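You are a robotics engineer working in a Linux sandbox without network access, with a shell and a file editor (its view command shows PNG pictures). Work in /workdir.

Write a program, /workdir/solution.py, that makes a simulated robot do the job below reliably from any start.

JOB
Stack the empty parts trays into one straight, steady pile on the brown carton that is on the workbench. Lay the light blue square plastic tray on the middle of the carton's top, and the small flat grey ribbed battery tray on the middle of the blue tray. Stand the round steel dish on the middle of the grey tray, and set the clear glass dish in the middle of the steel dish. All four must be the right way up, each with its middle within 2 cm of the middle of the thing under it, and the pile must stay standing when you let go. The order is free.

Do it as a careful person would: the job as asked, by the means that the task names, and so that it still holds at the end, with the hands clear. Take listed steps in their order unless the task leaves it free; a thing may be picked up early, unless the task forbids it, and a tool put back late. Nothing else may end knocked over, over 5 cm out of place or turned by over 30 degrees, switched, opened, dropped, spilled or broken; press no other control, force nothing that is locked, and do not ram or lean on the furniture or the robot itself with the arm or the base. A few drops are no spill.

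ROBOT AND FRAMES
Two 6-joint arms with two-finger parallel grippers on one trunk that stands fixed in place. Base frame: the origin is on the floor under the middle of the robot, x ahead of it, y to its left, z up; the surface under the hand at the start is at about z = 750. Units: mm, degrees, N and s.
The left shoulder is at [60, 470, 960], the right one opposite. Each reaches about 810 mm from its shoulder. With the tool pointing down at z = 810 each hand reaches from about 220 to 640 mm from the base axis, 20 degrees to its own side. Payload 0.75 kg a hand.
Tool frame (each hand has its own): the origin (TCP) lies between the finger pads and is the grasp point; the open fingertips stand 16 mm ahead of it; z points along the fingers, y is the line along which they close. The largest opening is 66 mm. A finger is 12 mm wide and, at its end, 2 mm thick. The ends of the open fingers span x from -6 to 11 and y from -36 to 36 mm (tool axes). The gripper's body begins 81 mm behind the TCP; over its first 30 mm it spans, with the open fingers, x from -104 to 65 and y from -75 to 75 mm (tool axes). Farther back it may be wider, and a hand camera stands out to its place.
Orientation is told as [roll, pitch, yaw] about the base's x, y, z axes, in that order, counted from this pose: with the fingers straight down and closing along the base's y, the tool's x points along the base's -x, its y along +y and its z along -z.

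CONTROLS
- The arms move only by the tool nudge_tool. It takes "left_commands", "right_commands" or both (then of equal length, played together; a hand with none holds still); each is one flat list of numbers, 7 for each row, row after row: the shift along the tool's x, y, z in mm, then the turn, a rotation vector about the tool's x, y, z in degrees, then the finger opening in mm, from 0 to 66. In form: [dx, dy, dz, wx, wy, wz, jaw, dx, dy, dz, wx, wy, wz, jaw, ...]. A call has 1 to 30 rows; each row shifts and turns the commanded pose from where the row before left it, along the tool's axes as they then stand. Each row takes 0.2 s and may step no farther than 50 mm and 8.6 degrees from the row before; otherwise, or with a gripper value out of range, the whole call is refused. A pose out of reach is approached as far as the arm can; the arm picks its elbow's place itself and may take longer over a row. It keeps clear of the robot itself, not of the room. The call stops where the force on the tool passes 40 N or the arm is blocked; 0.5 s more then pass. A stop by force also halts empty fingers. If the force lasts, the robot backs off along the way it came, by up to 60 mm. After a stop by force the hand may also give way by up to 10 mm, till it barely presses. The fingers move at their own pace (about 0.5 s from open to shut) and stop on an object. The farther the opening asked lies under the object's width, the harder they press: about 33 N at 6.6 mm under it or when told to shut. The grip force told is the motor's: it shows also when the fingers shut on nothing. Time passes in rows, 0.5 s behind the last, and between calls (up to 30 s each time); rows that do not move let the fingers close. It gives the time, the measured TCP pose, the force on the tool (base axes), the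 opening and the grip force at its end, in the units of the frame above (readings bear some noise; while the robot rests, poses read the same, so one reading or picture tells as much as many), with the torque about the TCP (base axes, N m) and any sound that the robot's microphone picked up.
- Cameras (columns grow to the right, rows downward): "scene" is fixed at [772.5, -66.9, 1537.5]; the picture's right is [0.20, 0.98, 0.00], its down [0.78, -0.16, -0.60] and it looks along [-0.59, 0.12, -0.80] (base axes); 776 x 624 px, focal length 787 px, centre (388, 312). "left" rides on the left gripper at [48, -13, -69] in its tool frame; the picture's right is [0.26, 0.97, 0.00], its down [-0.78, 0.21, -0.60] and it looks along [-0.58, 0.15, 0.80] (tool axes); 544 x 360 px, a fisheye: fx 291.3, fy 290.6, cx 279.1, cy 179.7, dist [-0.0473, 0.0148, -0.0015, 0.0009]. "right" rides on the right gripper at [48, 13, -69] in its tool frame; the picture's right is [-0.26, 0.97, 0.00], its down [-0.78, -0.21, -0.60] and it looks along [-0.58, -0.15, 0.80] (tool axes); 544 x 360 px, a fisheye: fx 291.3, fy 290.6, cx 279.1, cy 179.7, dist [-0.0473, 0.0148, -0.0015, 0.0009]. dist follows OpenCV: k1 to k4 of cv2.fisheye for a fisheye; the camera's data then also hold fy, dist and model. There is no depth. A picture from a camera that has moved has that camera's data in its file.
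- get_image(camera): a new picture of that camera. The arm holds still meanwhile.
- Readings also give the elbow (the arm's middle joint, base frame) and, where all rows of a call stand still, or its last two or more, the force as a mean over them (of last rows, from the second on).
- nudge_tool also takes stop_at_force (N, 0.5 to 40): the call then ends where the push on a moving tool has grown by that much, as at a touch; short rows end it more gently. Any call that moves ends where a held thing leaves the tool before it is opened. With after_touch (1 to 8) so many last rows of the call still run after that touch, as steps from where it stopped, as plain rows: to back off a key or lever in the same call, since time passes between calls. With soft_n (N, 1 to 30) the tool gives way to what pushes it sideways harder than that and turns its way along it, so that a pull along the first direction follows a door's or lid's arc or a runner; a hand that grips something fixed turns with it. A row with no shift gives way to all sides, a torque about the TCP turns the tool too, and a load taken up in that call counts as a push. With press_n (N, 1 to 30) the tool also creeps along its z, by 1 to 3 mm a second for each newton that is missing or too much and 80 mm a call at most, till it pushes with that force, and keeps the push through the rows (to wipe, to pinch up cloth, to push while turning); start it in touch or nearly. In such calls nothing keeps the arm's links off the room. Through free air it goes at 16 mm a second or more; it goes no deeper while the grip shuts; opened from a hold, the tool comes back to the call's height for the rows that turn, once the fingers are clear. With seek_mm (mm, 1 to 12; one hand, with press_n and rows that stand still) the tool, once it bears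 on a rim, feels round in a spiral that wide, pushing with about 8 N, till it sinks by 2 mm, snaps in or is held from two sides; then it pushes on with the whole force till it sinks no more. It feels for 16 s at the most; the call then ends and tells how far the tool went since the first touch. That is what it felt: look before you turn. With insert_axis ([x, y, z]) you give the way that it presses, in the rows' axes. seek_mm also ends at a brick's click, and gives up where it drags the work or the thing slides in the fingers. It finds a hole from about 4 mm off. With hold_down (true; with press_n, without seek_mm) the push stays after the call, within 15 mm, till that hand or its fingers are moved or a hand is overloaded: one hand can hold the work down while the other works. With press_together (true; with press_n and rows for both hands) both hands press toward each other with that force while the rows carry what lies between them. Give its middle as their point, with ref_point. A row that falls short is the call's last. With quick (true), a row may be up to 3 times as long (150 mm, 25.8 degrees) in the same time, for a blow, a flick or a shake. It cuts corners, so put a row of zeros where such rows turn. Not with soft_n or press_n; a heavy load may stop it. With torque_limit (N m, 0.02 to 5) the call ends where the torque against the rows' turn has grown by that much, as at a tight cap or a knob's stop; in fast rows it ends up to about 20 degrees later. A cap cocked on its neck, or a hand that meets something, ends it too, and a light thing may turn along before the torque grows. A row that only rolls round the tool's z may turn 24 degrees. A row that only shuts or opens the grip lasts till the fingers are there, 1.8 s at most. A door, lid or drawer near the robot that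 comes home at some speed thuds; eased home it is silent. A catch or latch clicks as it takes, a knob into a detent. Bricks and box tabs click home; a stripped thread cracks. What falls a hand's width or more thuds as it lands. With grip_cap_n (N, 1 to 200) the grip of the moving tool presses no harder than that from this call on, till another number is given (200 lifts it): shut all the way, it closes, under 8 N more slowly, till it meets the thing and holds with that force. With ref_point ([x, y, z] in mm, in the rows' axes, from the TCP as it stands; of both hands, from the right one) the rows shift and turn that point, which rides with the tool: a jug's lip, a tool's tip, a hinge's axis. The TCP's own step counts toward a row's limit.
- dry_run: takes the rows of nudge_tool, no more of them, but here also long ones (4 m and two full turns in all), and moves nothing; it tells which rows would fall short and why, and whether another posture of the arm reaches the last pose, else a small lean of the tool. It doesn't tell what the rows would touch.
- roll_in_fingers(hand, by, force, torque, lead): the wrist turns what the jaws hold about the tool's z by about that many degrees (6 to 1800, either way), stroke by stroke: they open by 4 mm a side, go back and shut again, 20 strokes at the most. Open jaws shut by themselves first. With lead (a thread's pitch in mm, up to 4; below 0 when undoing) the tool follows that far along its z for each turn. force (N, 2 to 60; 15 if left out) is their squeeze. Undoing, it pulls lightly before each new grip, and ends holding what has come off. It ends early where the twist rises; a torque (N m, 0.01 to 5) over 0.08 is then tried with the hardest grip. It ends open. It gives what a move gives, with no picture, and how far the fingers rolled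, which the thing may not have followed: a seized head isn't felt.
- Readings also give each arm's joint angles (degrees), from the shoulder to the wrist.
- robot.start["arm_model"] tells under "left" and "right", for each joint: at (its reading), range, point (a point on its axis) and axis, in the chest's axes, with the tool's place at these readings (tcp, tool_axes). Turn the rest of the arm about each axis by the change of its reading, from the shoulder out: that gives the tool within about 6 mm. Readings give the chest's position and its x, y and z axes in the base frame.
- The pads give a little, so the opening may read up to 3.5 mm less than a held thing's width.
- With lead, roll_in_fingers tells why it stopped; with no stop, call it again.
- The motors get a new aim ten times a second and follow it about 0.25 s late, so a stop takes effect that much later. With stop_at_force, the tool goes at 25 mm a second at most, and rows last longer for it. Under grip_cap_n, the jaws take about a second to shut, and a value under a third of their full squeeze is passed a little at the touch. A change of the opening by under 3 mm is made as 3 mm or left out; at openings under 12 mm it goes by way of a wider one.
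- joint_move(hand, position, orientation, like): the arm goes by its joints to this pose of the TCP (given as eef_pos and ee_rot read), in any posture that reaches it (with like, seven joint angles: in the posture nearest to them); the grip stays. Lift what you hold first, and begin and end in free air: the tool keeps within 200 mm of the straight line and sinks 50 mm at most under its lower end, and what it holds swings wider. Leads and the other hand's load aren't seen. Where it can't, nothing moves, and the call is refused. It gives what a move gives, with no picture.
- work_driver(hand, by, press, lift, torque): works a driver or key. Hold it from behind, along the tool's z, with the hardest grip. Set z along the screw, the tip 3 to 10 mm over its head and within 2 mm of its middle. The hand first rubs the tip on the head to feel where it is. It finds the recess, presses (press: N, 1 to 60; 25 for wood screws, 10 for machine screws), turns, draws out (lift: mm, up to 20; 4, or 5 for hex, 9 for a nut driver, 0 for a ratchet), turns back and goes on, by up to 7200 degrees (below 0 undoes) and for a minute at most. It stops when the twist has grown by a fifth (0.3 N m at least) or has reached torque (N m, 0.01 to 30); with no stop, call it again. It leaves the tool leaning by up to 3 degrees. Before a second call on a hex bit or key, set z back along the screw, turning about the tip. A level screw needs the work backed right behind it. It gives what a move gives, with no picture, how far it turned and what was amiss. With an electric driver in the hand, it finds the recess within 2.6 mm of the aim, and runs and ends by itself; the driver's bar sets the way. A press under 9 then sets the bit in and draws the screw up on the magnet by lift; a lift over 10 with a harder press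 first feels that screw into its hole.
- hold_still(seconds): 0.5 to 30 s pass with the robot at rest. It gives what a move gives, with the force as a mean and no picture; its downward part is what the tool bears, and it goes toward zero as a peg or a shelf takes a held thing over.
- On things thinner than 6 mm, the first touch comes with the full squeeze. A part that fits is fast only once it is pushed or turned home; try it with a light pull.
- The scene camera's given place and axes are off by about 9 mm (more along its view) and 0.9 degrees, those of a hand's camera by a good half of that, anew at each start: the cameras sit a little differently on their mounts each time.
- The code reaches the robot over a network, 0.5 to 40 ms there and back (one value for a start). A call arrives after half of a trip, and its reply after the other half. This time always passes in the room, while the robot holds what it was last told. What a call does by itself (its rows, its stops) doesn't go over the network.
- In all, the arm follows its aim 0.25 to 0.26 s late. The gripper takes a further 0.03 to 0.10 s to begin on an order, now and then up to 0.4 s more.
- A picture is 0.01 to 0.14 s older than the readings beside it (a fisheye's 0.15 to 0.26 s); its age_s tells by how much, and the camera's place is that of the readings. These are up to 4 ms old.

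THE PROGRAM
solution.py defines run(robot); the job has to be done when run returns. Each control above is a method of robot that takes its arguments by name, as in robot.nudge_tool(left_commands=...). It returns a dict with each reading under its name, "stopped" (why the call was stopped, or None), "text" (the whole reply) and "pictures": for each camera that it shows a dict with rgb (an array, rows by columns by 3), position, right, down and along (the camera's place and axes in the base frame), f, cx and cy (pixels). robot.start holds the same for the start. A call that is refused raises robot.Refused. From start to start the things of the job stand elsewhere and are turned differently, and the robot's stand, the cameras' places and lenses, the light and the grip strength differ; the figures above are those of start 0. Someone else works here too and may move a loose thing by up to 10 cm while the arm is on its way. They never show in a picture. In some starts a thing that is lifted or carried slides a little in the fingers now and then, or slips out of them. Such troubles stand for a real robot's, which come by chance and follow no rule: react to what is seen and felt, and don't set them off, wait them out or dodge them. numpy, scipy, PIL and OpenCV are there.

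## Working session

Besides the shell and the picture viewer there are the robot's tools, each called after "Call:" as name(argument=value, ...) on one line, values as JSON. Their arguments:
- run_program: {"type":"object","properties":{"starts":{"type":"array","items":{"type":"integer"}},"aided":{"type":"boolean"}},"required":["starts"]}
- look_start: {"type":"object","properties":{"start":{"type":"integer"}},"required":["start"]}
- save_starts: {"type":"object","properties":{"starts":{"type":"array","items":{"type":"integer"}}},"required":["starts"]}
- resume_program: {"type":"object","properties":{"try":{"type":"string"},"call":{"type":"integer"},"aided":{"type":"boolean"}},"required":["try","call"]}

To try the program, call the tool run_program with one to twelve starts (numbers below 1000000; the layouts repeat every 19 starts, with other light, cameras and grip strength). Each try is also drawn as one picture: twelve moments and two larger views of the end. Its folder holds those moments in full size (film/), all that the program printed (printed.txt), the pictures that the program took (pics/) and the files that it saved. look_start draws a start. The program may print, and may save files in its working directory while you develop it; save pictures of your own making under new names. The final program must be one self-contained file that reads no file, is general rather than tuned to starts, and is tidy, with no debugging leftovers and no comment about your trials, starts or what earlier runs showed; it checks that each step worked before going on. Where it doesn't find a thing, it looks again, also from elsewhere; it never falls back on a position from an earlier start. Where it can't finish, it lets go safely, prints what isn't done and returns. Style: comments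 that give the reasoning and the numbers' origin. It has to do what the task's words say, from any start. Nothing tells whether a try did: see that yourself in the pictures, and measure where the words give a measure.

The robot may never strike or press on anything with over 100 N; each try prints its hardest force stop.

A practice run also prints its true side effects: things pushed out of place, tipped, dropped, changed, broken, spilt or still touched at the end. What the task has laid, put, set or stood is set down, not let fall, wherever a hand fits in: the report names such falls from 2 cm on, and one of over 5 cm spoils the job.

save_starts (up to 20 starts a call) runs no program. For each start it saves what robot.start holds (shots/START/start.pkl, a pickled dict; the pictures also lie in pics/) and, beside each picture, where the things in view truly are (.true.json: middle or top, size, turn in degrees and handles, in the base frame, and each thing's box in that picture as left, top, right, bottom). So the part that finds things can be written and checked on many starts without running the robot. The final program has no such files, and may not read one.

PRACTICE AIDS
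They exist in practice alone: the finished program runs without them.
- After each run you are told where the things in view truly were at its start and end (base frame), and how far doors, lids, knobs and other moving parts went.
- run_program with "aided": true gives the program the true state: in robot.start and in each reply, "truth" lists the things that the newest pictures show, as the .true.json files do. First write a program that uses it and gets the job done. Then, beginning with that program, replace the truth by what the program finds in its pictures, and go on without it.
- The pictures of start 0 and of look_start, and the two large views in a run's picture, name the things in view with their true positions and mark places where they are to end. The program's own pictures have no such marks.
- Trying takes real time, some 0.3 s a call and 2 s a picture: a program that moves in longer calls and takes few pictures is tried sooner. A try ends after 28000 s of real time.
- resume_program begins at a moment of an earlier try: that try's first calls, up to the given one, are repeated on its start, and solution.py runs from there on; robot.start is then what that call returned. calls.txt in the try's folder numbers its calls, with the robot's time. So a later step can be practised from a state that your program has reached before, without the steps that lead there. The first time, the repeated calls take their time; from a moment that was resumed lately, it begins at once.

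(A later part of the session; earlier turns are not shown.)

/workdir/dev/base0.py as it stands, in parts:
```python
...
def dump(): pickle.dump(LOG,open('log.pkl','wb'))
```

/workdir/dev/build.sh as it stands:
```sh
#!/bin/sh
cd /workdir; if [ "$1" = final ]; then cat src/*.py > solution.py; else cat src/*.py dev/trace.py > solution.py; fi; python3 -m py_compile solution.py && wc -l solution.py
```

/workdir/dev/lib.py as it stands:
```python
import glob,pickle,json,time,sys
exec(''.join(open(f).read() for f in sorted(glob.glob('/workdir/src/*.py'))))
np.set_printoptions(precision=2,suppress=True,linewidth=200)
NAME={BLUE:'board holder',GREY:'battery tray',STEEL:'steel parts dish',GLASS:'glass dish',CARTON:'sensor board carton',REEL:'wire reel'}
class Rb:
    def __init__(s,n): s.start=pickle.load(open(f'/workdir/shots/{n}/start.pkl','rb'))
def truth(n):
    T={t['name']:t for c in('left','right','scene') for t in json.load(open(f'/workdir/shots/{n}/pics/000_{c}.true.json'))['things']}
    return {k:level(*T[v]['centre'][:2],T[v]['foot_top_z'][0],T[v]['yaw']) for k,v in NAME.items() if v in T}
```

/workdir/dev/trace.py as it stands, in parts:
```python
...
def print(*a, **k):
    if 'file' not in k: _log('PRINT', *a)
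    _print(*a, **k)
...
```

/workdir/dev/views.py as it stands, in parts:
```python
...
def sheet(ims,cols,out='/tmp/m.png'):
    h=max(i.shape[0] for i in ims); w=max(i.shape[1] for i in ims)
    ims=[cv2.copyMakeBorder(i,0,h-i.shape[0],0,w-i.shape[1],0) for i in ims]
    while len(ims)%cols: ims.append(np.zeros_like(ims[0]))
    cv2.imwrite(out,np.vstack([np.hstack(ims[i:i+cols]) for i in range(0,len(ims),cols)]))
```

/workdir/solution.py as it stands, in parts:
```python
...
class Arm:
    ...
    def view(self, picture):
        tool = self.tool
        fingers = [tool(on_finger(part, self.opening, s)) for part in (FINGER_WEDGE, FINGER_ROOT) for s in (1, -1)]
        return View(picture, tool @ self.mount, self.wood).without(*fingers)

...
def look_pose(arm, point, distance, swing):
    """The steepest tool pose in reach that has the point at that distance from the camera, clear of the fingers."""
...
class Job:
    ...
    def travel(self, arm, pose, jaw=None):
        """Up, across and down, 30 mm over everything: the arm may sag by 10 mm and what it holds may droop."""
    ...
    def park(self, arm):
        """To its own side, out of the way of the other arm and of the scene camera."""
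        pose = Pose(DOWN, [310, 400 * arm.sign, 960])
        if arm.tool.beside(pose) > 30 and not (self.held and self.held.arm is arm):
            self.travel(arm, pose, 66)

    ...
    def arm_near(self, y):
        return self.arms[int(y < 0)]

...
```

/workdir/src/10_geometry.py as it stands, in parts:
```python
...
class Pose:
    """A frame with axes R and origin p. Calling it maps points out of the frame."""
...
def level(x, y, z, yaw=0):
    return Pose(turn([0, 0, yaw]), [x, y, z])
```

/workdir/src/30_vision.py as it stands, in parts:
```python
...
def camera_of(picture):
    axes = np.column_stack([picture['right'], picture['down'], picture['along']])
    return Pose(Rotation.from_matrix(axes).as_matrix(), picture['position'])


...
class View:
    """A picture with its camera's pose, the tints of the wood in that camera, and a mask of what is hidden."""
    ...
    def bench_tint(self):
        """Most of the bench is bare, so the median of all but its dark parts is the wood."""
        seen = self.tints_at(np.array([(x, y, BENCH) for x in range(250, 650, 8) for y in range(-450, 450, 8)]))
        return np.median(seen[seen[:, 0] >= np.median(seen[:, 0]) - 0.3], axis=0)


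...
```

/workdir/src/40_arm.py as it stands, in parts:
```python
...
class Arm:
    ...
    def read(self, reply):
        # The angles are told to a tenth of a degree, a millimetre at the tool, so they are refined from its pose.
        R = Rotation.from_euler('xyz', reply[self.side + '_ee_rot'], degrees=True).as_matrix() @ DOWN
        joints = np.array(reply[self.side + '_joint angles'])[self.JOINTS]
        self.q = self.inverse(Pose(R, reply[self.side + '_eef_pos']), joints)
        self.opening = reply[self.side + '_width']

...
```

```bash
cd /workdir; python3 - <<'E'
import json,glob,numpy as np
rows=[]
for f in sorted(glob.glob('shots/*/pics/000_scene.json')+glob.glob('runs/02[01]*/pics/000_scene.json')):
    d=json.load(open(f)); n=int(f.split('/')[1].split('start')[-1]); rows.append((n%19,n,np.array(d['position']),np.array(d['along']),d['f']))
rows.sort(key=lambda r:(r[0],r[1]))
for k in range(19):
    print(k,' | '.join('%d: %d %d %d'%(n,*p) for l,n,p,a,f in rows if l==k))
E
cat dev/views.py; python3 - <<'E'
import pickle
s=pickle.load(open('/workdir/shots/200/start.pkl','rb'))
print({k:(v if k not in('pictures','text','arm_model') else '') for k,v in s.items()}); print(s['arm_model']['right'])
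E
```

```text
0 0: 772 -66 1537 | 19: 701 -284 1519 | 38: 601 526 1433 | 114: 672 585 1313 | 209: 768 514 1306 | 228: 266 -636 1346
1 1: 757 -205 1519 | 20: 797 412 1436 | 115: -74 -456 1349 | 210: 895 680 1676 | 229: 768 338 1502
2 2: 669 -460 1437 | 21: -85 -387 1456 | 116: 891 230 1419 | 211: 810 -131 1524 | 230: 923 439 1788
3 3: 1065 611 1670 | 22: 801 405 1517 | 117: 865 -347 1587 | 212: 1016 407 1640 | 231: 635 1020 1386
4 4: 672 519 1500 | 23: 504 -534 1459 | 118: 338 -972 1513 | 213: 502 625 1512 | 232: -354 394 1448
5 5: 833 -590 1395 | 24: 830 -371 1555 | 100: 777 506 1358 | 214: 701 539 1374 | 233: 760 -566 1477
6 6: 767 -478 1468 | 25: 682 -532 1472 | 101: 895 -3 1571 | 215: 937 -458 1313 | 234: 717 -554 1428
7 7: 798 -379 1335 | 26: 628 461 1540 | 102: 810 123 1526 | 216: 782 -682 1628 | 235: 589 -506 1378
8 8: 795 -6 1538 | 27: 949 -549 1597 | 103: 317 836 1295 | 217: -287 411 1396 | 236: 728 -203 1508
9 9: 839 -247 1566 | 28: 899 464 1394 | 104: 855 -509 1368 | 218: 546 -470 1587 | 237: 704 922 1619
10 10: 804 -119 1600 | 29: 619 893 1605 | 105: 789 -295 1565 | 200: 749 451 1455 | 219: 796 -566 1364 | 238: 772 489 1397
11 11: 732 -95 1580 | 30: 695 -279 1555 | 106: 681 478 1431 | 201: -157 -385 1526 | 220: 702 -352 1513 | 239: -206 -513 1381
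12 12: -164 368 1522 | 31: 876 -879 1519 | 107: 685 -445 1534 | 202: 511 634 1372 | 221: 779 -566 1345
13 13: 700 -912 1569 | 32: 765 287 1529 | 108: -263 -388 1401 | 203: 668 313 1574 | 222: 765 433 1431
14 14: 898 -512 1321 | 33: 597 381 1590 | 109: 346 -730 1369 | 204: 806 -488 1443 | 223: 821 91 1589
15 15: 851 -131 1558 | 34: 677 -525 1476 | 110: 652 -524 1490 | 205: 742 -355 1556 | 224: 618 501 1486
16 16: 947 -773 1555 | 35: 852 -489 1336 | 111: 788 508 1358 | 206: 889 -733 1646 | 225: 843 -320 1479
17 17: 828 505 1309 | 36: 620 417 1550 | 112: 660 -365 1554 | 207: 235 708 1320 | 226: 850 -280 1462
18 18: 826 442 1480 | 37: 751 -329 1577 | 113: 801 547 1406 | 208: 510 -671 1371 | 227: 720 -559 1414
exec(open('/workdir/dev/lib.py').read())
def load_views(run):
    """list of dicts with view, thing, ... ; the k-th distinct call number is the k-th picture taken"""
    recs,intr=pickle.load(open(f'/workdir/runs/{run}/views.pkl','rb'))
    files=[f for f in sorted(glob.glob(f'/workdir/runs/{run}/pics/*.png'),key=lambda f:int(f.split('/')[-1].split('_')[0])) if '/000_' not in f]
    cams=[np.array(json.load(open(f[:-3]+'json'))['position']) for f in files]
    out=[];k=-1;last=None
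    for r in recs:
        n,name,cam=r[:3]
        if len(r)>9: k=r[9]
        elif n!=last:
            k+=1
            while np.linalg.norm(cams[k]-cam[1])>45: k+=1
        last=n
        f=files[k]; side=f.split('_')[-1][:-4]
        pic=dict(intr[side]); pic['rgb']=cv2.imread(f)[...,::-1]
        v=View(pic,Pose(*cam)); v.hidden=np.unpackbits(r[5])[:v.hidden.size].reshape(v.hidden.shape).copy()
        d=dict(n=n,thing=next(t for t in ORDER if t.name==name),view=v,file=f,side=side,truth=r[8])
        if r[3] is None: d['kind']='sight'; v.wood=r[6]
        else: d.update(kind='track',expected=Pose(*r[3]),fit=Pose(*r[4]),piled=r[6][0],role=r[6][2],belief=Belief(Pose(*r[3]),r[7])); v.wood=r[6][1]
        out.append(d)
    return out
def draw(d,poses,scale=2):
    v=d['view']; im=cv2.resize(cv2.imread(d['file']),None,fx=scale,fy=scale,interpolation=cv2.INTER_CUBIC)
    for (thing,pose),col in zip(poses,[(0,255,0),(0,0,255),(255,0,255),(255,255,0),(0,255,255),(255,255,255)]*3):
        e=thing.edges(pose.inv()(v.camera.p),True); px=v.project(pose(e[:,:3]))
        for p,fr in zip(px,v.free(px)):
            if fr: cv2.circle(im,tuple(int(x) for x in (p+0.5)*scale-0.5),1,col,-1)
    cv2.putText(im,'#%d '%d['n']+d['file'].split('/')[-1],(3,14),0,0.5,(0,255,0),1)
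    return im
def sheet(ims,cols,out='/tmp/m.png'):
    h=max(i.shape[0] for i in ims); w=max(i.shape[1] for i in ims)
    ims=[cv2.copyMakeBorder(i,0,h-i.shape[0],0,w-i.shape[1],0) for i in ims]
    while len(ims)%cols: ims.append(np.zeros_like(ims[0]))
    cv2.imwrite(out,np.vstack([np.hstack(ims[i:i+cols]) for i in range(0,len(ims),cols)]))
{'stopped': None, 'text': '', 't': 0.0, 'left_eef_pos': [331.8, 124.0, 1003.9], 'left_ee_rot': [0.6, 0.4, 0.0], 'left_ft_force': [0.6, -0.6, -0.3], 'left_moment': [0.0, 0.03, 0.04], 'left_width': 65.9, 'left_finger_force': 0.0, 'left_joint angles': [51.9, 16.9, 0.0, 78.2, 0.0, 85.7, 51.8], 'left_elbow': [149.0, 357.0, 1230.0], 'right_eef_pos': [337.1, -109.3, 1045.9], 'right_ee_rot': [-0.7, 0.5, 0.0], 'right_ft_force': [1.0, 0.6, 0.5], 'right_moment': [-0.03, 0.0, -0.03], 'right_width': 65.9, 'right_finger_force': 0.1, 'right_joint angles': [52.5, 20.0, 0.0, 65.4, 0.0, 95.4, 52.4], 'right_elbow': [157.0, -343.9, 1221.1], 'chest position': [0.0, -0.1, 959.9], 'chest axes': [[1.0, 0.0, 0.0], [0.0, 1.0, 0.0], [0.0, 0.0, 1.0]], 'pictures': '', 'arm_model': ''}
{'at': [52.5, 20.02, 0.0, 65.37, 0.0, 95.44, 52.42], 'range': [[-175.0, 175.0], [-104.0, 70.0], [0.0, 0.0], [2.0, 178.0], [-175.0, 175.0], [-105.0, 126.0], [-175.0, 175.0]], 'point': [[60.0, -470.0, -48.1], [60.0, -470.0, 0.0], [60.0, -470.0, 0.0], [156.6, -344.1, 261.5], [277.9, -186.0, 277.6], [338.6, -106.9, 285.6], [337.7, -108.1, 180.9]], 'axis': [[0.0, 0.0, 1.0], [-0.7934, 0.6087, 0.0], [0.0, 0.0, 0.0], [-0.7934, 0.6087, 0.0], [0.6068, 0.7908, 0.0805], [-0.7934, 0.6087, -0.0001], [-0.0087, -0.0114, -0.9999]], 'slides': [False, False, False, False, False, False, False], 'tcp': [337.0, -109.2, 85.9], 'tool_axes': [[-1.0, -0.0007, 0.0079], [-0.0007, 0.9999, -0.0114], [-0.0079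, -0.0114, -0.9999]]}
```

```bash
cd /workdir; cat > dev/gather.py <<'E'


import pickle
def run(robot):
    job = Job(robot); out = []
    for arm in job.arms: job.park(arm)
    def keep(kind, arm=None):
        side = arm.side if arm else 'scene'
        r = robot.get_image(camera=side); pic = r['pictures'][side]
        v = arm.view(pic) if arm else None
        out.append(dict(kind=kind, side=side, pic=pic, cam=v and (v.camera.R, v.camera.p), hidden=v and v.hidden, wood=v and v.wood,
                        truth=r.get('truth'), q=[a.q for a in job.arms]))
        return r
    r = keep('scene')
    T = {t['name']: t for t in robot.start['truth'] + r['truth']}
    dx, dy = np.array(T['solder wire dispenser']['centre'][:2]) - [536, -127] if 'solder wire dispenser' in T else (0, 0)
    def look(kind, p, d, swing=0):
        arm = job.arm_near(p[1]); job.park(next(o for o in job.arms if o is not arm))
        try:
            job.travel(arm, look_pose(arm, np.array(p, float), d, swing), 66)
        except Trouble as e: print(e)
        keep(kind, arm)
    for d, s in ((206, 0), (286, 25), (206, -25)):
        look('mag', (620 + dx - 45, 500 + dy - 15, 775), d, s)
    for p in ((380, 520), (620, 330), (600, 100)): look('other', (*p, 775), 240)
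    for name in ('glass dish', 'steel parts dish'):
        if name in T:
            for d, s in ((206, 0), (286, 25)): look(name, (*T[name]['centre'][:2], 778), d, s)
    for p in ((580, -120), (560, -330), (480, -500)): look('other', (*p, 775), 240)
    pickle.dump(out, open('gather.pkl', 'wb'))
E
cat src/*.py dev/gather.py > solution.py; python3 -m py_compile solution.py; grep -o '"name": "magnifying glass"[^}]*' shots/200/pics/*.true.json | head -2; python3 -c "
import json;print([t for t in json.load(open('shots/200/pics/000_scene.true.json'))['things'] if 'magn' in t['name'] or 'reel' in t['name']])"
```

```text
[{'name': 'wire reel', 'centre': [450.0, 270.0, 770.0], 'size': [72.0, 70.0, 40.0], 'yaw': 180.0, 'tilt': 0, 'foot_top_z': [750.0, 790.0]}]
```

Call:
run_program(starts=[118,200,201,207,209,217,228,231], aided=true)

```text
start 118: the program ran to its end; ended at 35 s after 30 calls; force stops 0; side effects: none; picture: runs/024_start118/film.png
truly, at the start (base frame, mm): board holder middle [400.0, 370.0, 797.0], turned 180.0 degrees; sensor board carton middle [370.0, 130.0, 775.0], turned -102.0 degrees; battery tray middle [269.0, -7.0, 754.0], turned 180.0 degrees; steel parts dish middle [251.0, -191.0, 763.0], turned -163.0 degrees; glass dish middle [306.0, 264.0, 766.0], turned -14.0 degrees; wire reel middle [400.0, 370.0, 770.0], turned 180.0 degrees; solder wire dispenser middle [486.0, -28.0, 758.0], turned 2.0 degrees; cross screwdriver middle [590.0, 285.0, 765.0], turned -175.0 degrees; magnifying glass middle [570.0, 600.0, 759.0], turned -160.0 degrees; sensor board middle [570.0, -30.0, 756.0], turned -96.0 degrees; controller board middle [570.0, 100.0, 758.0], turned -83.0 degrees; antistatic brush middle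 [672.0, 210.0, 756.0], turned -172.0 degrees; fume extractor switch middle [703.0, -63.0, 883.0], turned to -12.0 degrees (shut -12.0, open 12.0); soldering iron cord middle [571.0, -238.0, 757.0]
truly, at the end (base frame, mm): board holder middle [400.0, 370.0, 797.0], turned 180.0 degrees; sensor board carton middle [370.0, 130.0, 775.0], turned -102.0 degrees; battery tray middle [269.0, -7.0, 754.0], turned 180.0 degrees; steel parts dish middle [251.0, -191.0, 763.0], turned -163.0 degrees; glass dish middle [306.0, 264.0, 766.0], turned -14.0 degrees; cartridge fuse middle [495.0, -450.0, 753.0], turned -11.0 degrees; usb stick middle [539.0, -491.0, 754.0], turned -110.0 degrees; wire reel middle [400.0, 370.0, 770.0], turned 180.0 degrees; leather desk pad middle [374.0, -638.0, 751.0], turned -179.0 degrees; rechargeable battery middle [580.0, -530.0, 757.0], turned 180.0 degrees; rechargeable battery middle [600.0, -500.0, 757.0], turned 180.0 degrees; debug adapter middle [416.0, -713.0, 766.0], turned -180.0 degrees; rechargeable battery middle [600.0, -340.0, 757.0], turned 180.0 degrees; ribbon cable middle [414.0, -737.0, 766.0], turned to -0.0 degrees (shut 0.0, open 80.0); ribbon cable middle [413.0, -754.0, 768.0], turned to 0.0 degrees (shut 0.0, open 80.0); small usb plug middle [521.0, -727.0, 760.0], turned -73.0 degrees
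truly, parts that move: fume extractor switch turns from -12 (shut) to 12 (open) degrees: -12 at the start, -12 to -12 on the way, -12 at the end; extractor rotor turns from 0 (shut) to 360 (open) degrees: 0 at the start, 0 to 0 on the way, 0 at the end; ribbon cable turns from 0 (shut) to 80 (open) degrees: 0 at the start, 0 to 0 on the way, 0 at the end; temperature knob turns from 0 (shut) to 240 (open) degrees: 0 at the start, 0 to 0 on the way, 0 at the end; soldering station switch turns from -12 (shut) to 12 (open) degrees: -12 at the start, -12 to -12 on the way, -12 at the end; ribbon cable turns from 0 (shut) to 80 (open) degrees: -0 at the start, -0 to -0 on the way, -0 at the end; ribbon cable turns from 0 (shut) to 80 (open) degrees: 0 at the start, 0 to 0 on the way, 0 at the end

start 200: the program ran to its end; ended at 34 s after 30 calls; force stops 0; side effects: none; picture: runs/024_start200/film.png
truly, at the start (base frame, mm): board holder middle [450.0, 270.0, 797.0], turned -180.0 degrees; sensor board carton middle [457.0, 86.0, 775.0], turned -10.0 degrees; battery tray middle [367.0, -72.0, 754.0], turned -180.0 degrees; steel parts dish middle [361.0, -351.0, 763.0], turned -173.0 degrees; glass dish middle [289.0, 277.0, 766.0], turned -24.0 degrees; wire reel middle [450.0, 270.0, 770.0], turned 180.0 degrees; solder wire dispenser middle [536.0, -127.0, 758.0], turned 2.0 degrees; controller board middle [620.0, 0.0, 758.0], turned -83.0 degrees; cross screwdriver middle [640.0, 185.0, 765.0], turned -175.0 degrees; sensor board middle [620.0, -130.0, 756.0], turned -96.0 degrees; fume extractor switch middle [753.0, -163.0, 883.0], turned to -12.0 degrees (shut -12.0, open 12.0)
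truly, at the end (base frame, mm): board holder middle [450.0, 270.0, 797.0], turned -180.0 degrees; sensor board carton middle [457.0, 86.0, 775.0], turned -10.0 degrees; battery tray middle [367.0, -72.0, 754.0], turned -180.0 degrees; steel parts dish middle [361.0, -351.0, 763.0], turned -173.0 degrees; glass dish middle [289.0, 277.0, 766.0], turned -24.0 degrees; cartridge fuse middle [545.0, -500.0, 753.0], turned -11.0 degrees; cartridge fuse middle [545.0, -550.0, 753.0], turned -11.0 degrees; usb stick middle [589.0, -591.0, 754.0], turned -110.0 degrees; wire reel middle [450.0, 270.0, 770.0], turned 180.0 degrees; rechargeable battery middle [650.0, -440.0, 757.0], turned -180.0 degrees; soldering iron cord middle [621.0, -338.0, 757.0]; leather desk pad middle [425.0, -738.0, 751.0], turned -179.0 degrees; rechargeable battery middle [630.0, -630.0, 757.0], turned -180.0 degrees; rechargeable battery middle [650.0, -600.0, 757.0], turned -180.0 degrees; debug adapter middle [466.0, -812.0, 766.0], turned -180.0 degrees; magnifying glass middle [620.0, 500.0, 759.0], turned -160.0 degrees
truly, parts that move: fume extractor switch turns from -12 (shut) to 12 (open) degrees: -12 at the start, -12 to -12 on the way, -12 at the end; extractor rotor turns from 0 (shut) to 360 (open) degrees: 0 at the start, 0 to 0 on the way, 0 at the end; temperature knob turns from 0 (shut) to 240 (open) degrees: 0 at the start, 0 to 0 on the way, 0 at the end

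start 201: the program ran to its end; ended at 34 s after 30 calls; force stops 0; side effects: none; picture: runs/024_start201/film.png
truly, at the start (base frame, mm): board holder middle [400.0, 270.0, 797.0], turned 180.0 degrees; sensor board carton middle [297.0, 49.0, 775.0], turned -85.0 degrees; battery tray middle [409.0, -235.0, 754.0], turned 180.0 degrees; steel parts dish middle [305.0, -267.0, 763.0], turned -76.0 degrees; glass dish middle [283.0, 185.0, 766.0], turned -99.0 degrees; solder wire dispenser middle [486.0, -128.0, 758.0], turned 2.0 degrees; wire reel middle [400.0, 270.0, 770.0], turned 180.0 degrees; sensor board middle [570.0, -130.0, 756.0], turned -96.0 degrees; soldering iron cord middle [571.0, -338.0, 757.0]; fume extractor switch middle [703.0, -163.0, 883.0], turned to -12.0 degrees (shut -12.0, open 12.0); soldering iron middle [677.0, -240.0, 794.0], turned -90.0 degrees; controller board middle [570.0, 0.0, 758.0], turned -83.0 degrees; cross screwdriver middle [590.0, 185.0, 765.0], turned -175.0 degrees; extractor rotor middle [728.0, -120.0, 815.0], turned to 0.0 degrees (shut 0.0, open 360.0); fume extractor middle [735.0, -120.0, 824.0], turned -90.0 degrees; soldering iron stand middle [705.0, -240.0, 779.0], turned 180.0 degrees
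truly, at the end (base frame, mm): board holder middle [400.0, 270.0, 797.0], turned 180.0 degrees; sensor board carton middle [297.0, 49.0, 775.0], turned -85.0 degrees; battery tray middle [409.0, -235.0, 754.0], turned 180.0 degrees; steel parts dish middle [305.0, -267.0, 763.0], turned -76.0 degrees; glass dish middle [283.0, 185.0, 766.0], turned -99.0 degrees; cartridge fuse middle [495.0, -500.0, 753.0], turned -11.0 degrees; cartridge fuse middle [495.0, -550.0, 753.0], turned -11.0 degrees; usb stick middle [538.0, -591.0, 754.0], turned -110.0 degrees; wire reel middle [400.0, 270.0, 770.0], turned 180.0 degrees; rechargeable battery middle [600.0, -440.0, 757.0], turned 180.0 degrees; soldering iron cord middle [571.0, -338.0, 757.0]; rechargeable battery middle [600.0, -600.0, 757.0], turned 180.0 degrees; leather desk pad middle [374.0, -738.0, 751.0], turned -179.0 degrees; magnifying glass middle [570.0, 500.0, 759.0], turned -160.0 degrees; temperature knob middle [712.0, -398.0, 782.0], turned to 0.0 degrees (shut 0.0, open 240.0); soldering station switch middle [718.0, -438.0, 779.0], turned to -12.0 degrees (shut -12.0, open 12.0)
truly, parts that move: fume extractor switch turns from -12 (shut) to 12 (open) degrees: -12 at the start, -12 to -12 on the way, -12 at the end; extractor rotor turns from 0 (shut) to 360 (open) degrees: 0 at the start, 0 to 0 on the way, 0 at the end; temperature knob turns from 0 (shut) to 240 (open) degrees: 0 at the start, 0 to 0 on the way, 0 at the end; soldering station switch turns from -12 (shut) to 12 (open) degrees: -12 at the start, -12 to -12 on the way, -12 at the end

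start 207: the program ran to its end; ended at 34 s after 30 calls; force stops 0; side effects: none; picture: runs/024_start207/film.png
truly, at the start (base frame, mm): board holder middle [450.0, 270.0, 797.0], turned 180.0 degrees; sensor board carton middle [486.0, 39.0, 775.0], turned 89.0 degrees; battery tray middle [399.0, -99.0, 754.0], turned 180.0 degrees; steel parts dish middle [328.0, -250.0, 763.0], turned 170.0 degrees; glass dish middle [371.0, 163.0, 766.0], turned -160.0 degrees; solder wire dispenser middle [536.0, -128.0, 758.0], turned 2.0 degrees; wire reel middle [450.0, 270.0, 770.0], turned 180.0 degrees; sensor board middle [620.0, -130.0, 756.0], turned -96.0 degrees; controller board middle [620.0, 0.0, 758.0], turned -83.0 degrees; fume extractor switch middle [753.0, -163.0, 883.0], turned to -12.0 degrees (shut -12.0, open 12.0); soldering iron cord middle [621.0, -338.0, 757.0]; cross screwdriver middle [640.0, 185.0, 765.0], turned -175.0 degrees; soldering iron middle [727.0, -240.0, 794.0], turned -90.0 degrees
truly, at the end (base frame, mm): board holder middle [450.0, 270.0, 797.0], turned 180.0 degrees; sensor board carton middle [486.0, 39.0, 775.0], turned 89.0 degrees; battery tray middle [399.0, -99.0, 754.0], turned 180.0 degrees; steel parts dish middle [328.0, -250.0, 763.0], turned 170.0 degrees; glass dish middle [371.0, 163.0, 766.0], turned -160.0 degrees; cartridge fuse middle [545.0, -500.0, 753.0], turned -11.0 degrees; cartridge fuse middle [545.0, -550.0, 753.0], turned -11.0 degrees; usb stick middle [588.0, -591.0, 754.0], turned -110.0 degrees; wire reel middle [450.0, 270.0, 770.0], turned 180.0 degrees; rechargeable battery middle [650.0, -440.0, 757.0], turned 180.0 degrees; soldering iron cord middle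 [621.0, -338.0, 757.0]; leather desk pad middle [424.0, -738.0, 751.0], turned -179.0 degrees; rechargeable battery middle [630.0, -630.0, 757.0], turned 180.0 degrees; rechargeable battery middle [650.0, -600.0, 757.0], turned 180.0 degrees; magnifying glass middle [620.0, 500.0, 759.0], turned -160.0 degrees; debug adapter middle [466.0, -813.0, 766.0], turned -180.0 degrees
truly, parts that move: fume extractor switch turns from -12 (shut) to 12 (open) degrees: -12 at the start, -12 to -12 on the way, -12 at the end; extractor rotor turns from 0 (shut) to 360 (open) degrees: 0 at the start, 0 to 0 on the way, 0 at the end; temperature knob turns from 0 (shut) to 240 (open) degrees: 0 at the start, 0 to 0 on the way, 0 at the end

start 209: the program ran to its end; ended at 34 s after 30 calls; force stops 0; side effects: none; picture: runs/024_start209/film.png
truly, at the start (base frame, mm): board holder middle [400.0, 270.0, 797.0], turned 180.0 degrees; sensor board carton middle [420.0, 50.0, 775.0], turned 180.0 degrees; battery tray middle [298.0, -72.0, 754.0], turned 180.0 degrees; steel parts dish middle [381.0, -229.0, 763.0], turned 95.0 degrees; glass dish middle [296.0, 124.0, 766.0], turned 165.0 degrees; solder wire dispenser middle [486.0, -128.0, 758.0], turned 2.0 degrees; wire reel middle [400.0, 270.0, 770.0], turned 180.0 degrees; sensor board middle [570.0, -130.0, 756.0], turned -96.0 degrees; controller board middle [570.0, 0.0, 758.0], turned -83.0 degrees; fume extractor switch middle [703.0, -163.0, 883.0], turned to -12.0 degrees (shut -12.0, open 12.0); soldering iron middle [677.0, -240.0, 794.0], turned -90.0 degrees; soldering iron cord middle [571.0, -338.0, 757.0]; cross screwdriver middle [590.0, 185.0, 765.0], turned -175.0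 degrees; extractor rotor middle [728.0, -120.0, 815.0], turned to 0.0 degrees (shut 0.0, open 360.0); fume extractor middle [735.0, -120.0, 824.0], turned -90.0 degrees
truly, at the end (base frame, mm): board holder middle [400.0, 270.0, 797.0], turned 180.0 degrees; sensor board carton middle [420.0, 50.0, 775.0], turned 180.0 degrees; battery tray middle [298.0, -72.0, 754.0], turned 180.0 degrees; steel parts dish middle [381.0, -229.0, 763.0], turned 95.0 degrees; glass dish middle [296.0, 124.0, 766.0], turned 165.0 degrees; cartridge fuse middle [495.0, -500.0, 753.0], turned -11.0 degrees; cartridge fuse middle [495.0, -550.0, 753.0], turned -11.0 degrees; usb stick middle [538.0, -591.0, 754.0], turned -110.0 degrees; rechargeable battery middle [600.0, -440.0, 757.0], turned 180.0 degrees; wire reel middle [400.0, 270.0, 770.0], turned 180.0 degrees; soldering iron cord middle [571.0, -338.0, 757.0]; rechargeable battery middle [600.0, -600.0, 757.0], turned 180.0 degrees; rechargeable battery middle [580.0, -630.0, 757.0], turned 180.0 degrees; leather desk pad middle [374.0, -738.0, 751.0], turned -179.0 degrees; magnifying glass middle [570.0, 500.0, 759.0], turned -160.0 degrees; soldering station switch middle [718.0, -438.0, 779.0], turned to -12.0 degrees (shut -12.0, open 12.0)
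truly, parts that move: fume extractor switch turns from -12 (shut) to 12 (open) degrees: -12 at the start, -12 to -12 on the way, -12 at the end; extractor rotor turns from 0 (shut) to 360 (open) degrees: 0 at the start, 0 to 0 on the way, 0 at the end; temperature knob turns from 0 (shut) to 240 (open) degrees: 0 at the start, 0 to 0 on the way, 0 at the end; soldering station switch turns from -12 (shut) to 12 (open) degrees: -12 at the start, -12 to -12 on the way, -12 at the end

start 217: the program ran to its end; ended at 35 s after 30 calls; force stops 0; side effects: none; picture: runs/024_start217/film.png
truly, at the start (base frame, mm): board holder middle [450.0, 370.0, 797.0], turned -180.0 degrees; sensor board carton middle [456.0, 128.0, 775.0], turned -74.0 degrees; battery tray middle [471.0, -127.0, 754.0], turned -180.0 degrees; steel parts dish middle [285.0, -42.0, 763.0], turned 119.0 degrees; glass dish middle [297.0, 282.0, 766.0], turned 79.0 degrees; wire reel middle [450.0, 370.0, 770.0], turned 180.0 degrees; solder wire dispenser middle [536.0, -27.0, 758.0], turned 2.0 degrees; cross screwdriver middle [640.0, 285.0, 765.0], turned -175.0 degrees; magnifying glass middle [620.0, 600.0, 759.0], turned -160.0 degrees; sensor board middle [620.0, -30.0, 756.0], turned -96.0 degrees; controller board middle [620.0, 100.0, 758.0], turned -83.0 degrees; antistatic brush middle [722.0, 210.0, 756.0], turned -172.0 degrees; soldering iron cord middle [621.0, -238.0, 757.0]; fume extractor switch middle [753.0, -63.0, 883.0], turned to -12.0 degrees (shut -12.0, open 12.0); soldering iron middle [728.0, -139.0, 794.0], turned -90.0 degrees
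truly, at the end (base frame, mm): board holder middle [450.0, 370.0, 797.0], turned -180.0 degrees; sensor board carton middle [456.0, 128.0, 775.0], turned -74.0 degrees; battery tray middle [471.0, -127.0, 754.0], turned -180.0 degrees; steel parts dish middle [285.0, -42.0, 763.0], turned 119.0 degrees; glass dish middle [297.0, 282.0, 766.0], turned 79.0 degrees; cartridge fuse middle [545.0, -450.0, 753.0], turned -11.0 degrees; cartridge fuse middle [545.0, -400.0, 753.0], turned -11.0 degrees; leather desk pad middle [425.0, -638.0, 751.0], turned -179.0 degrees; wire reel middle [450.0, 370.0, 770.0], turned 180.0 degrees; usb stick middle [589.0, -491.0, 754.0], turned -110.0 degrees; rechargeable battery middle [630.0, -530.0, 757.0], turned -180.0 degrees; debug adapter middle [466.0, -712.0, 766.0], turned -180.0 degrees; rechargeable battery middle [650.0, -500.0, 757.0], turned -180.0 degrees; ribbon cable middle [464.0, -737.0, 766.0], turned to -0.0 degrees (shut 0.0, open 80.0); ribbon cable middle [464.0, -754.0, 768.0], turned to 0.0 degrees (shut 0.0, open 80.0); rechargeable battery middle [650.0, -340.0, 757.0], turned -180.0 degrees
truly, parts that move: fume extractor switch turns from -12 (shut) to 12 (open) degrees: -12 at the start, -12 to -12 on the way, -12 at the end; extractor rotor turns from 0 (shut) to 360 (open) degrees: 0 at the start, 0 to 0 on the way, 0 at the end; ribbon cable turns from 0 (shut) to 80 (open) degrees: -0 at the start, -0 to -0 on the way, -0 at the end; temperature knob turns from 0 (shut) to 240 (open) degrees: 0 at the start, 0 to 0 on the way, 0 at the end; soldering station switch turns from -12 (shut) to 12 (open) degrees: -12 at the start, -12 to -12 on the way, -12 at the end; ribbon cable turns from 0 (shut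) to 80 (open) degrees: -0 at the start, -0 to -0 on the way, -0 at the end; ribbon cable turns from 0 (shut) to 80 (open) degrees: 0 at the start, 0 to 0 on the way, 0 at the end

start 228: the program ran to its end; ended at 34 s after 30 calls; force stops 0; side effects: none; picture: runs/024_start228/film.png
truly, at the start (base frame, mm): board holder middle [400.0, 270.0, 797.0], turned 180.0 degrees; sensor board carton middle [420.0, 50.0, 775.0], turned 180.0 degrees; battery tray middle [298.0, -72.0, 754.0], turned 180.0 degrees; steel parts dish middle [381.0, -229.0, 763.0], turned 95.0 degrees; glass dish middle [296.0, 124.0, 766.0], turned 165.0 degrees; wire reel middle [400.0, 270.0, 770.0], turned 180.0 degrees; cross screwdriver middle [590.0, 185.0, 765.0], turned -175.0 degrees; controller board middle [570.0, 0.0, 758.0], turned -83.0 degrees; solder wire dispenser middle [486.0, -128.0, 758.0], turned 2.0 degrees; antistatic brush middle [672.0, 110.0, 756.0], turned -172.0 degrees; magnifying glass middle [570.0, 500.0, 759.0], turned -160.0 degrees; sensor board middle [570.0, -130.0, 756.0], turned -96.0 degrees
truly, at the end (base frame, mm): board holder middle [400.0, 270.0, 797.0], turned 180.0 degrees; sensor board carton middle [420.0, 50.0, 775.0], turned 180.0 degrees; steel parts dish middle [381.0, -229.0, 763.0], turned 95.0 degrees; glass dish middle [296.0, 124.0, 766.0], turned 165.0 degrees; cartridge fuse middle [495.0, -500.0, 753.0], turned -11.0 degrees; cartridge fuse middle [495.0, -550.0, 753.0], turned -11.0 degrees; usb stick middle [538.0, -591.0, 754.0], turned -110.0 degrees; rechargeable battery middle [600.0, -440.0, 757.0], turned 180.0 degrees; wire reel middle [400.0, 270.0, 770.0], turned 180.0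 degrees; soldering iron cord middle [571.0, -338.0, 757.0]; rechargeable battery middle [600.0, -600.0, 757.0], turned 180.0 degrees; rechargeable battery middle [580.0, -630.0, 757.0], turned 180.0 degrees; leather desk pad middle [374.0, -738.0, 751.0], turned -179.0 degrees; magnifying glass middle [570.0, 500.0, 759.0], turned -160.0 degrees; soldering station switch middle [718.0, -438.0, 779.0], turned to -12.0 degrees (shut -12.0, open 12.0); temperature knob middle [712.0, -398.0, 782.0], turned to 0.0 degrees (shut 0.0, open 240.0)
truly, parts that move: temperature knob turns from 0 (shut) to 240 (open) degrees: 0 at the start, 0 to 0 on the way, 0 at the end; extractor rotor turns from 0 (shut) to 360 (open) degrees: 0 at the start, 0 to 0 on the way, 0 at the end; fume extractor switch turns from -12 (shut) to 12 (open) degrees: -12 at the start, -12 to -12 on the way, -12 at the end; soldering station switch turns from -12 (shut) to 12 (open) degrees: -12 at the start, -12 to -12 on the way, -12 at the end

start 231: the program ran to its end; ended at 34 s after 30 calls; force stops 0; side effects: none; picture: runs/024_start231/film.png
truly, at the start (base frame, mm): board holder middle [550.0, 270.0, 797.0], turned 180.0 degrees; sensor board carton middle [523.0, 53.0, 775.0], turned 139.0 degrees; battery tray middle [527.0, -216.0, 754.0], turned 180.0 degrees; steel parts dish middle [407.0, -294.0, 763.0], turned -4.0 degrees; glass dish middle [403.0, 245.0, 766.0], turned -119.0 degrees
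truly, at the end (base frame, mm): board holder middle [550.0, 270.0, 797.0], turned 180.0 degrees; sensor board carton middle [523.0, 53.0, 775.0], turned 139.0 degrees; battery tray middle [527.0, -216.0, 754.0], turned 180.0 degrees; steel parts dish middle [407.0, -294.0, 763.0], turned -4.0 degrees; glass dish middle [403.0, 245.0, 766.0], turned -119.0 degrees; cartridge fuse middle [645.0, -500.0, 753.0], turned -11.0 degrees; cartridge fuse middle [645.0, -550.0, 753.0], turned -11.0 degrees; leather desk pad middle [524.0, -738.0, 751.0], turned -179.0 degrees; usb stick middle [688.0, -591.0, 754.0], turned -110.0 degrees; wire reel middle [550.0, 270.0, 770.0], turned 180.0 degrees; rechargeable battery middle [750.0, -440.0, 757.0], turned 180.0 degrees; soldering iron cord middle [721.0, -338.0, 757.0]; rechargeable battery middle [730.0, -630.0, 757.0], turned 180.0 degrees; debug adapter middle [566.0, -813.0, 766.0], turned -180.0 degrees; rechargeable battery middle [750.0, -600.0, 757.0], turned 180.0 degrees; ribbon cable middle [564.0, -837.0, 766.0], turned to -0.0 degrees (shut 0.0, open 80.0)
truly, parts that move: extractor rotor turns from 0 (shut) to 360 (open) degrees: 0 at the start, 0 to 0 on the way, 0 at the end; fume extractor switch turns from -12 (shut) to 12 (open) degrees: -12 at the start, -12 to -12 on the way, -12 at the end; temperature knob turns from 0 (shut) to 240 (open) degrees: 0 at the start, 0 to 0 on the way, 0 at the end; ribbon cable turns from 0 (shut) to 80 (open) degrees: -0 at the start, -0 to -0 on the way, -0 at the end
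```

```bash
cd /workdir; sh dev/build.sh final; cat > dev/gload.py <<'E'
exec(open('/workdir/dev/views.py').read())
def gathered():
    out=[]
    for f in sorted(glob.glob('/workdir/runs/*/gather.pkl')):
        n=int(f.split('start')[-1].split('/')[0])
        for i,d in enumerate(pickle.load(open(f,'rb'))):
            if d['side']=='scene': v=View(d['pic'],camera_of(d['pic'])); v.wood=v.bench_tint()
            else: v=View(d['pic'],Pose(*d['cam']),d['wood']); v.hidden=d['hidden']
            d.update(view=v,start=n,i=i,T={k:level(*t['centre'][:2],t['foot_top_z'][0],t['yaw']) for k,nm in NAME.items() for t in d['truth'] if t['name']==nm})
            out.append(d)
    return out
E
python3 - <<'E'
exec(open('/workdir/dev/gload.py').read())
G=gathered()
sheet([cv2.resize(d['pic']['rgb'][...,::-1],(388,312)) for d in G if d['kind']=='scene'],4,'/tmp/s.png')
ims=[]
for n in sorted({d['start'] for d in G}):
    for d in G:
        if d['start']==n and d['i'] in (1,2,9,10,7,8): ims.append(np.ascontiguousarray(d['pic']['rgb'][20:220,160:400,::-1]))
sheet(ims,6)
E
```

```text
1355 solution.py
```

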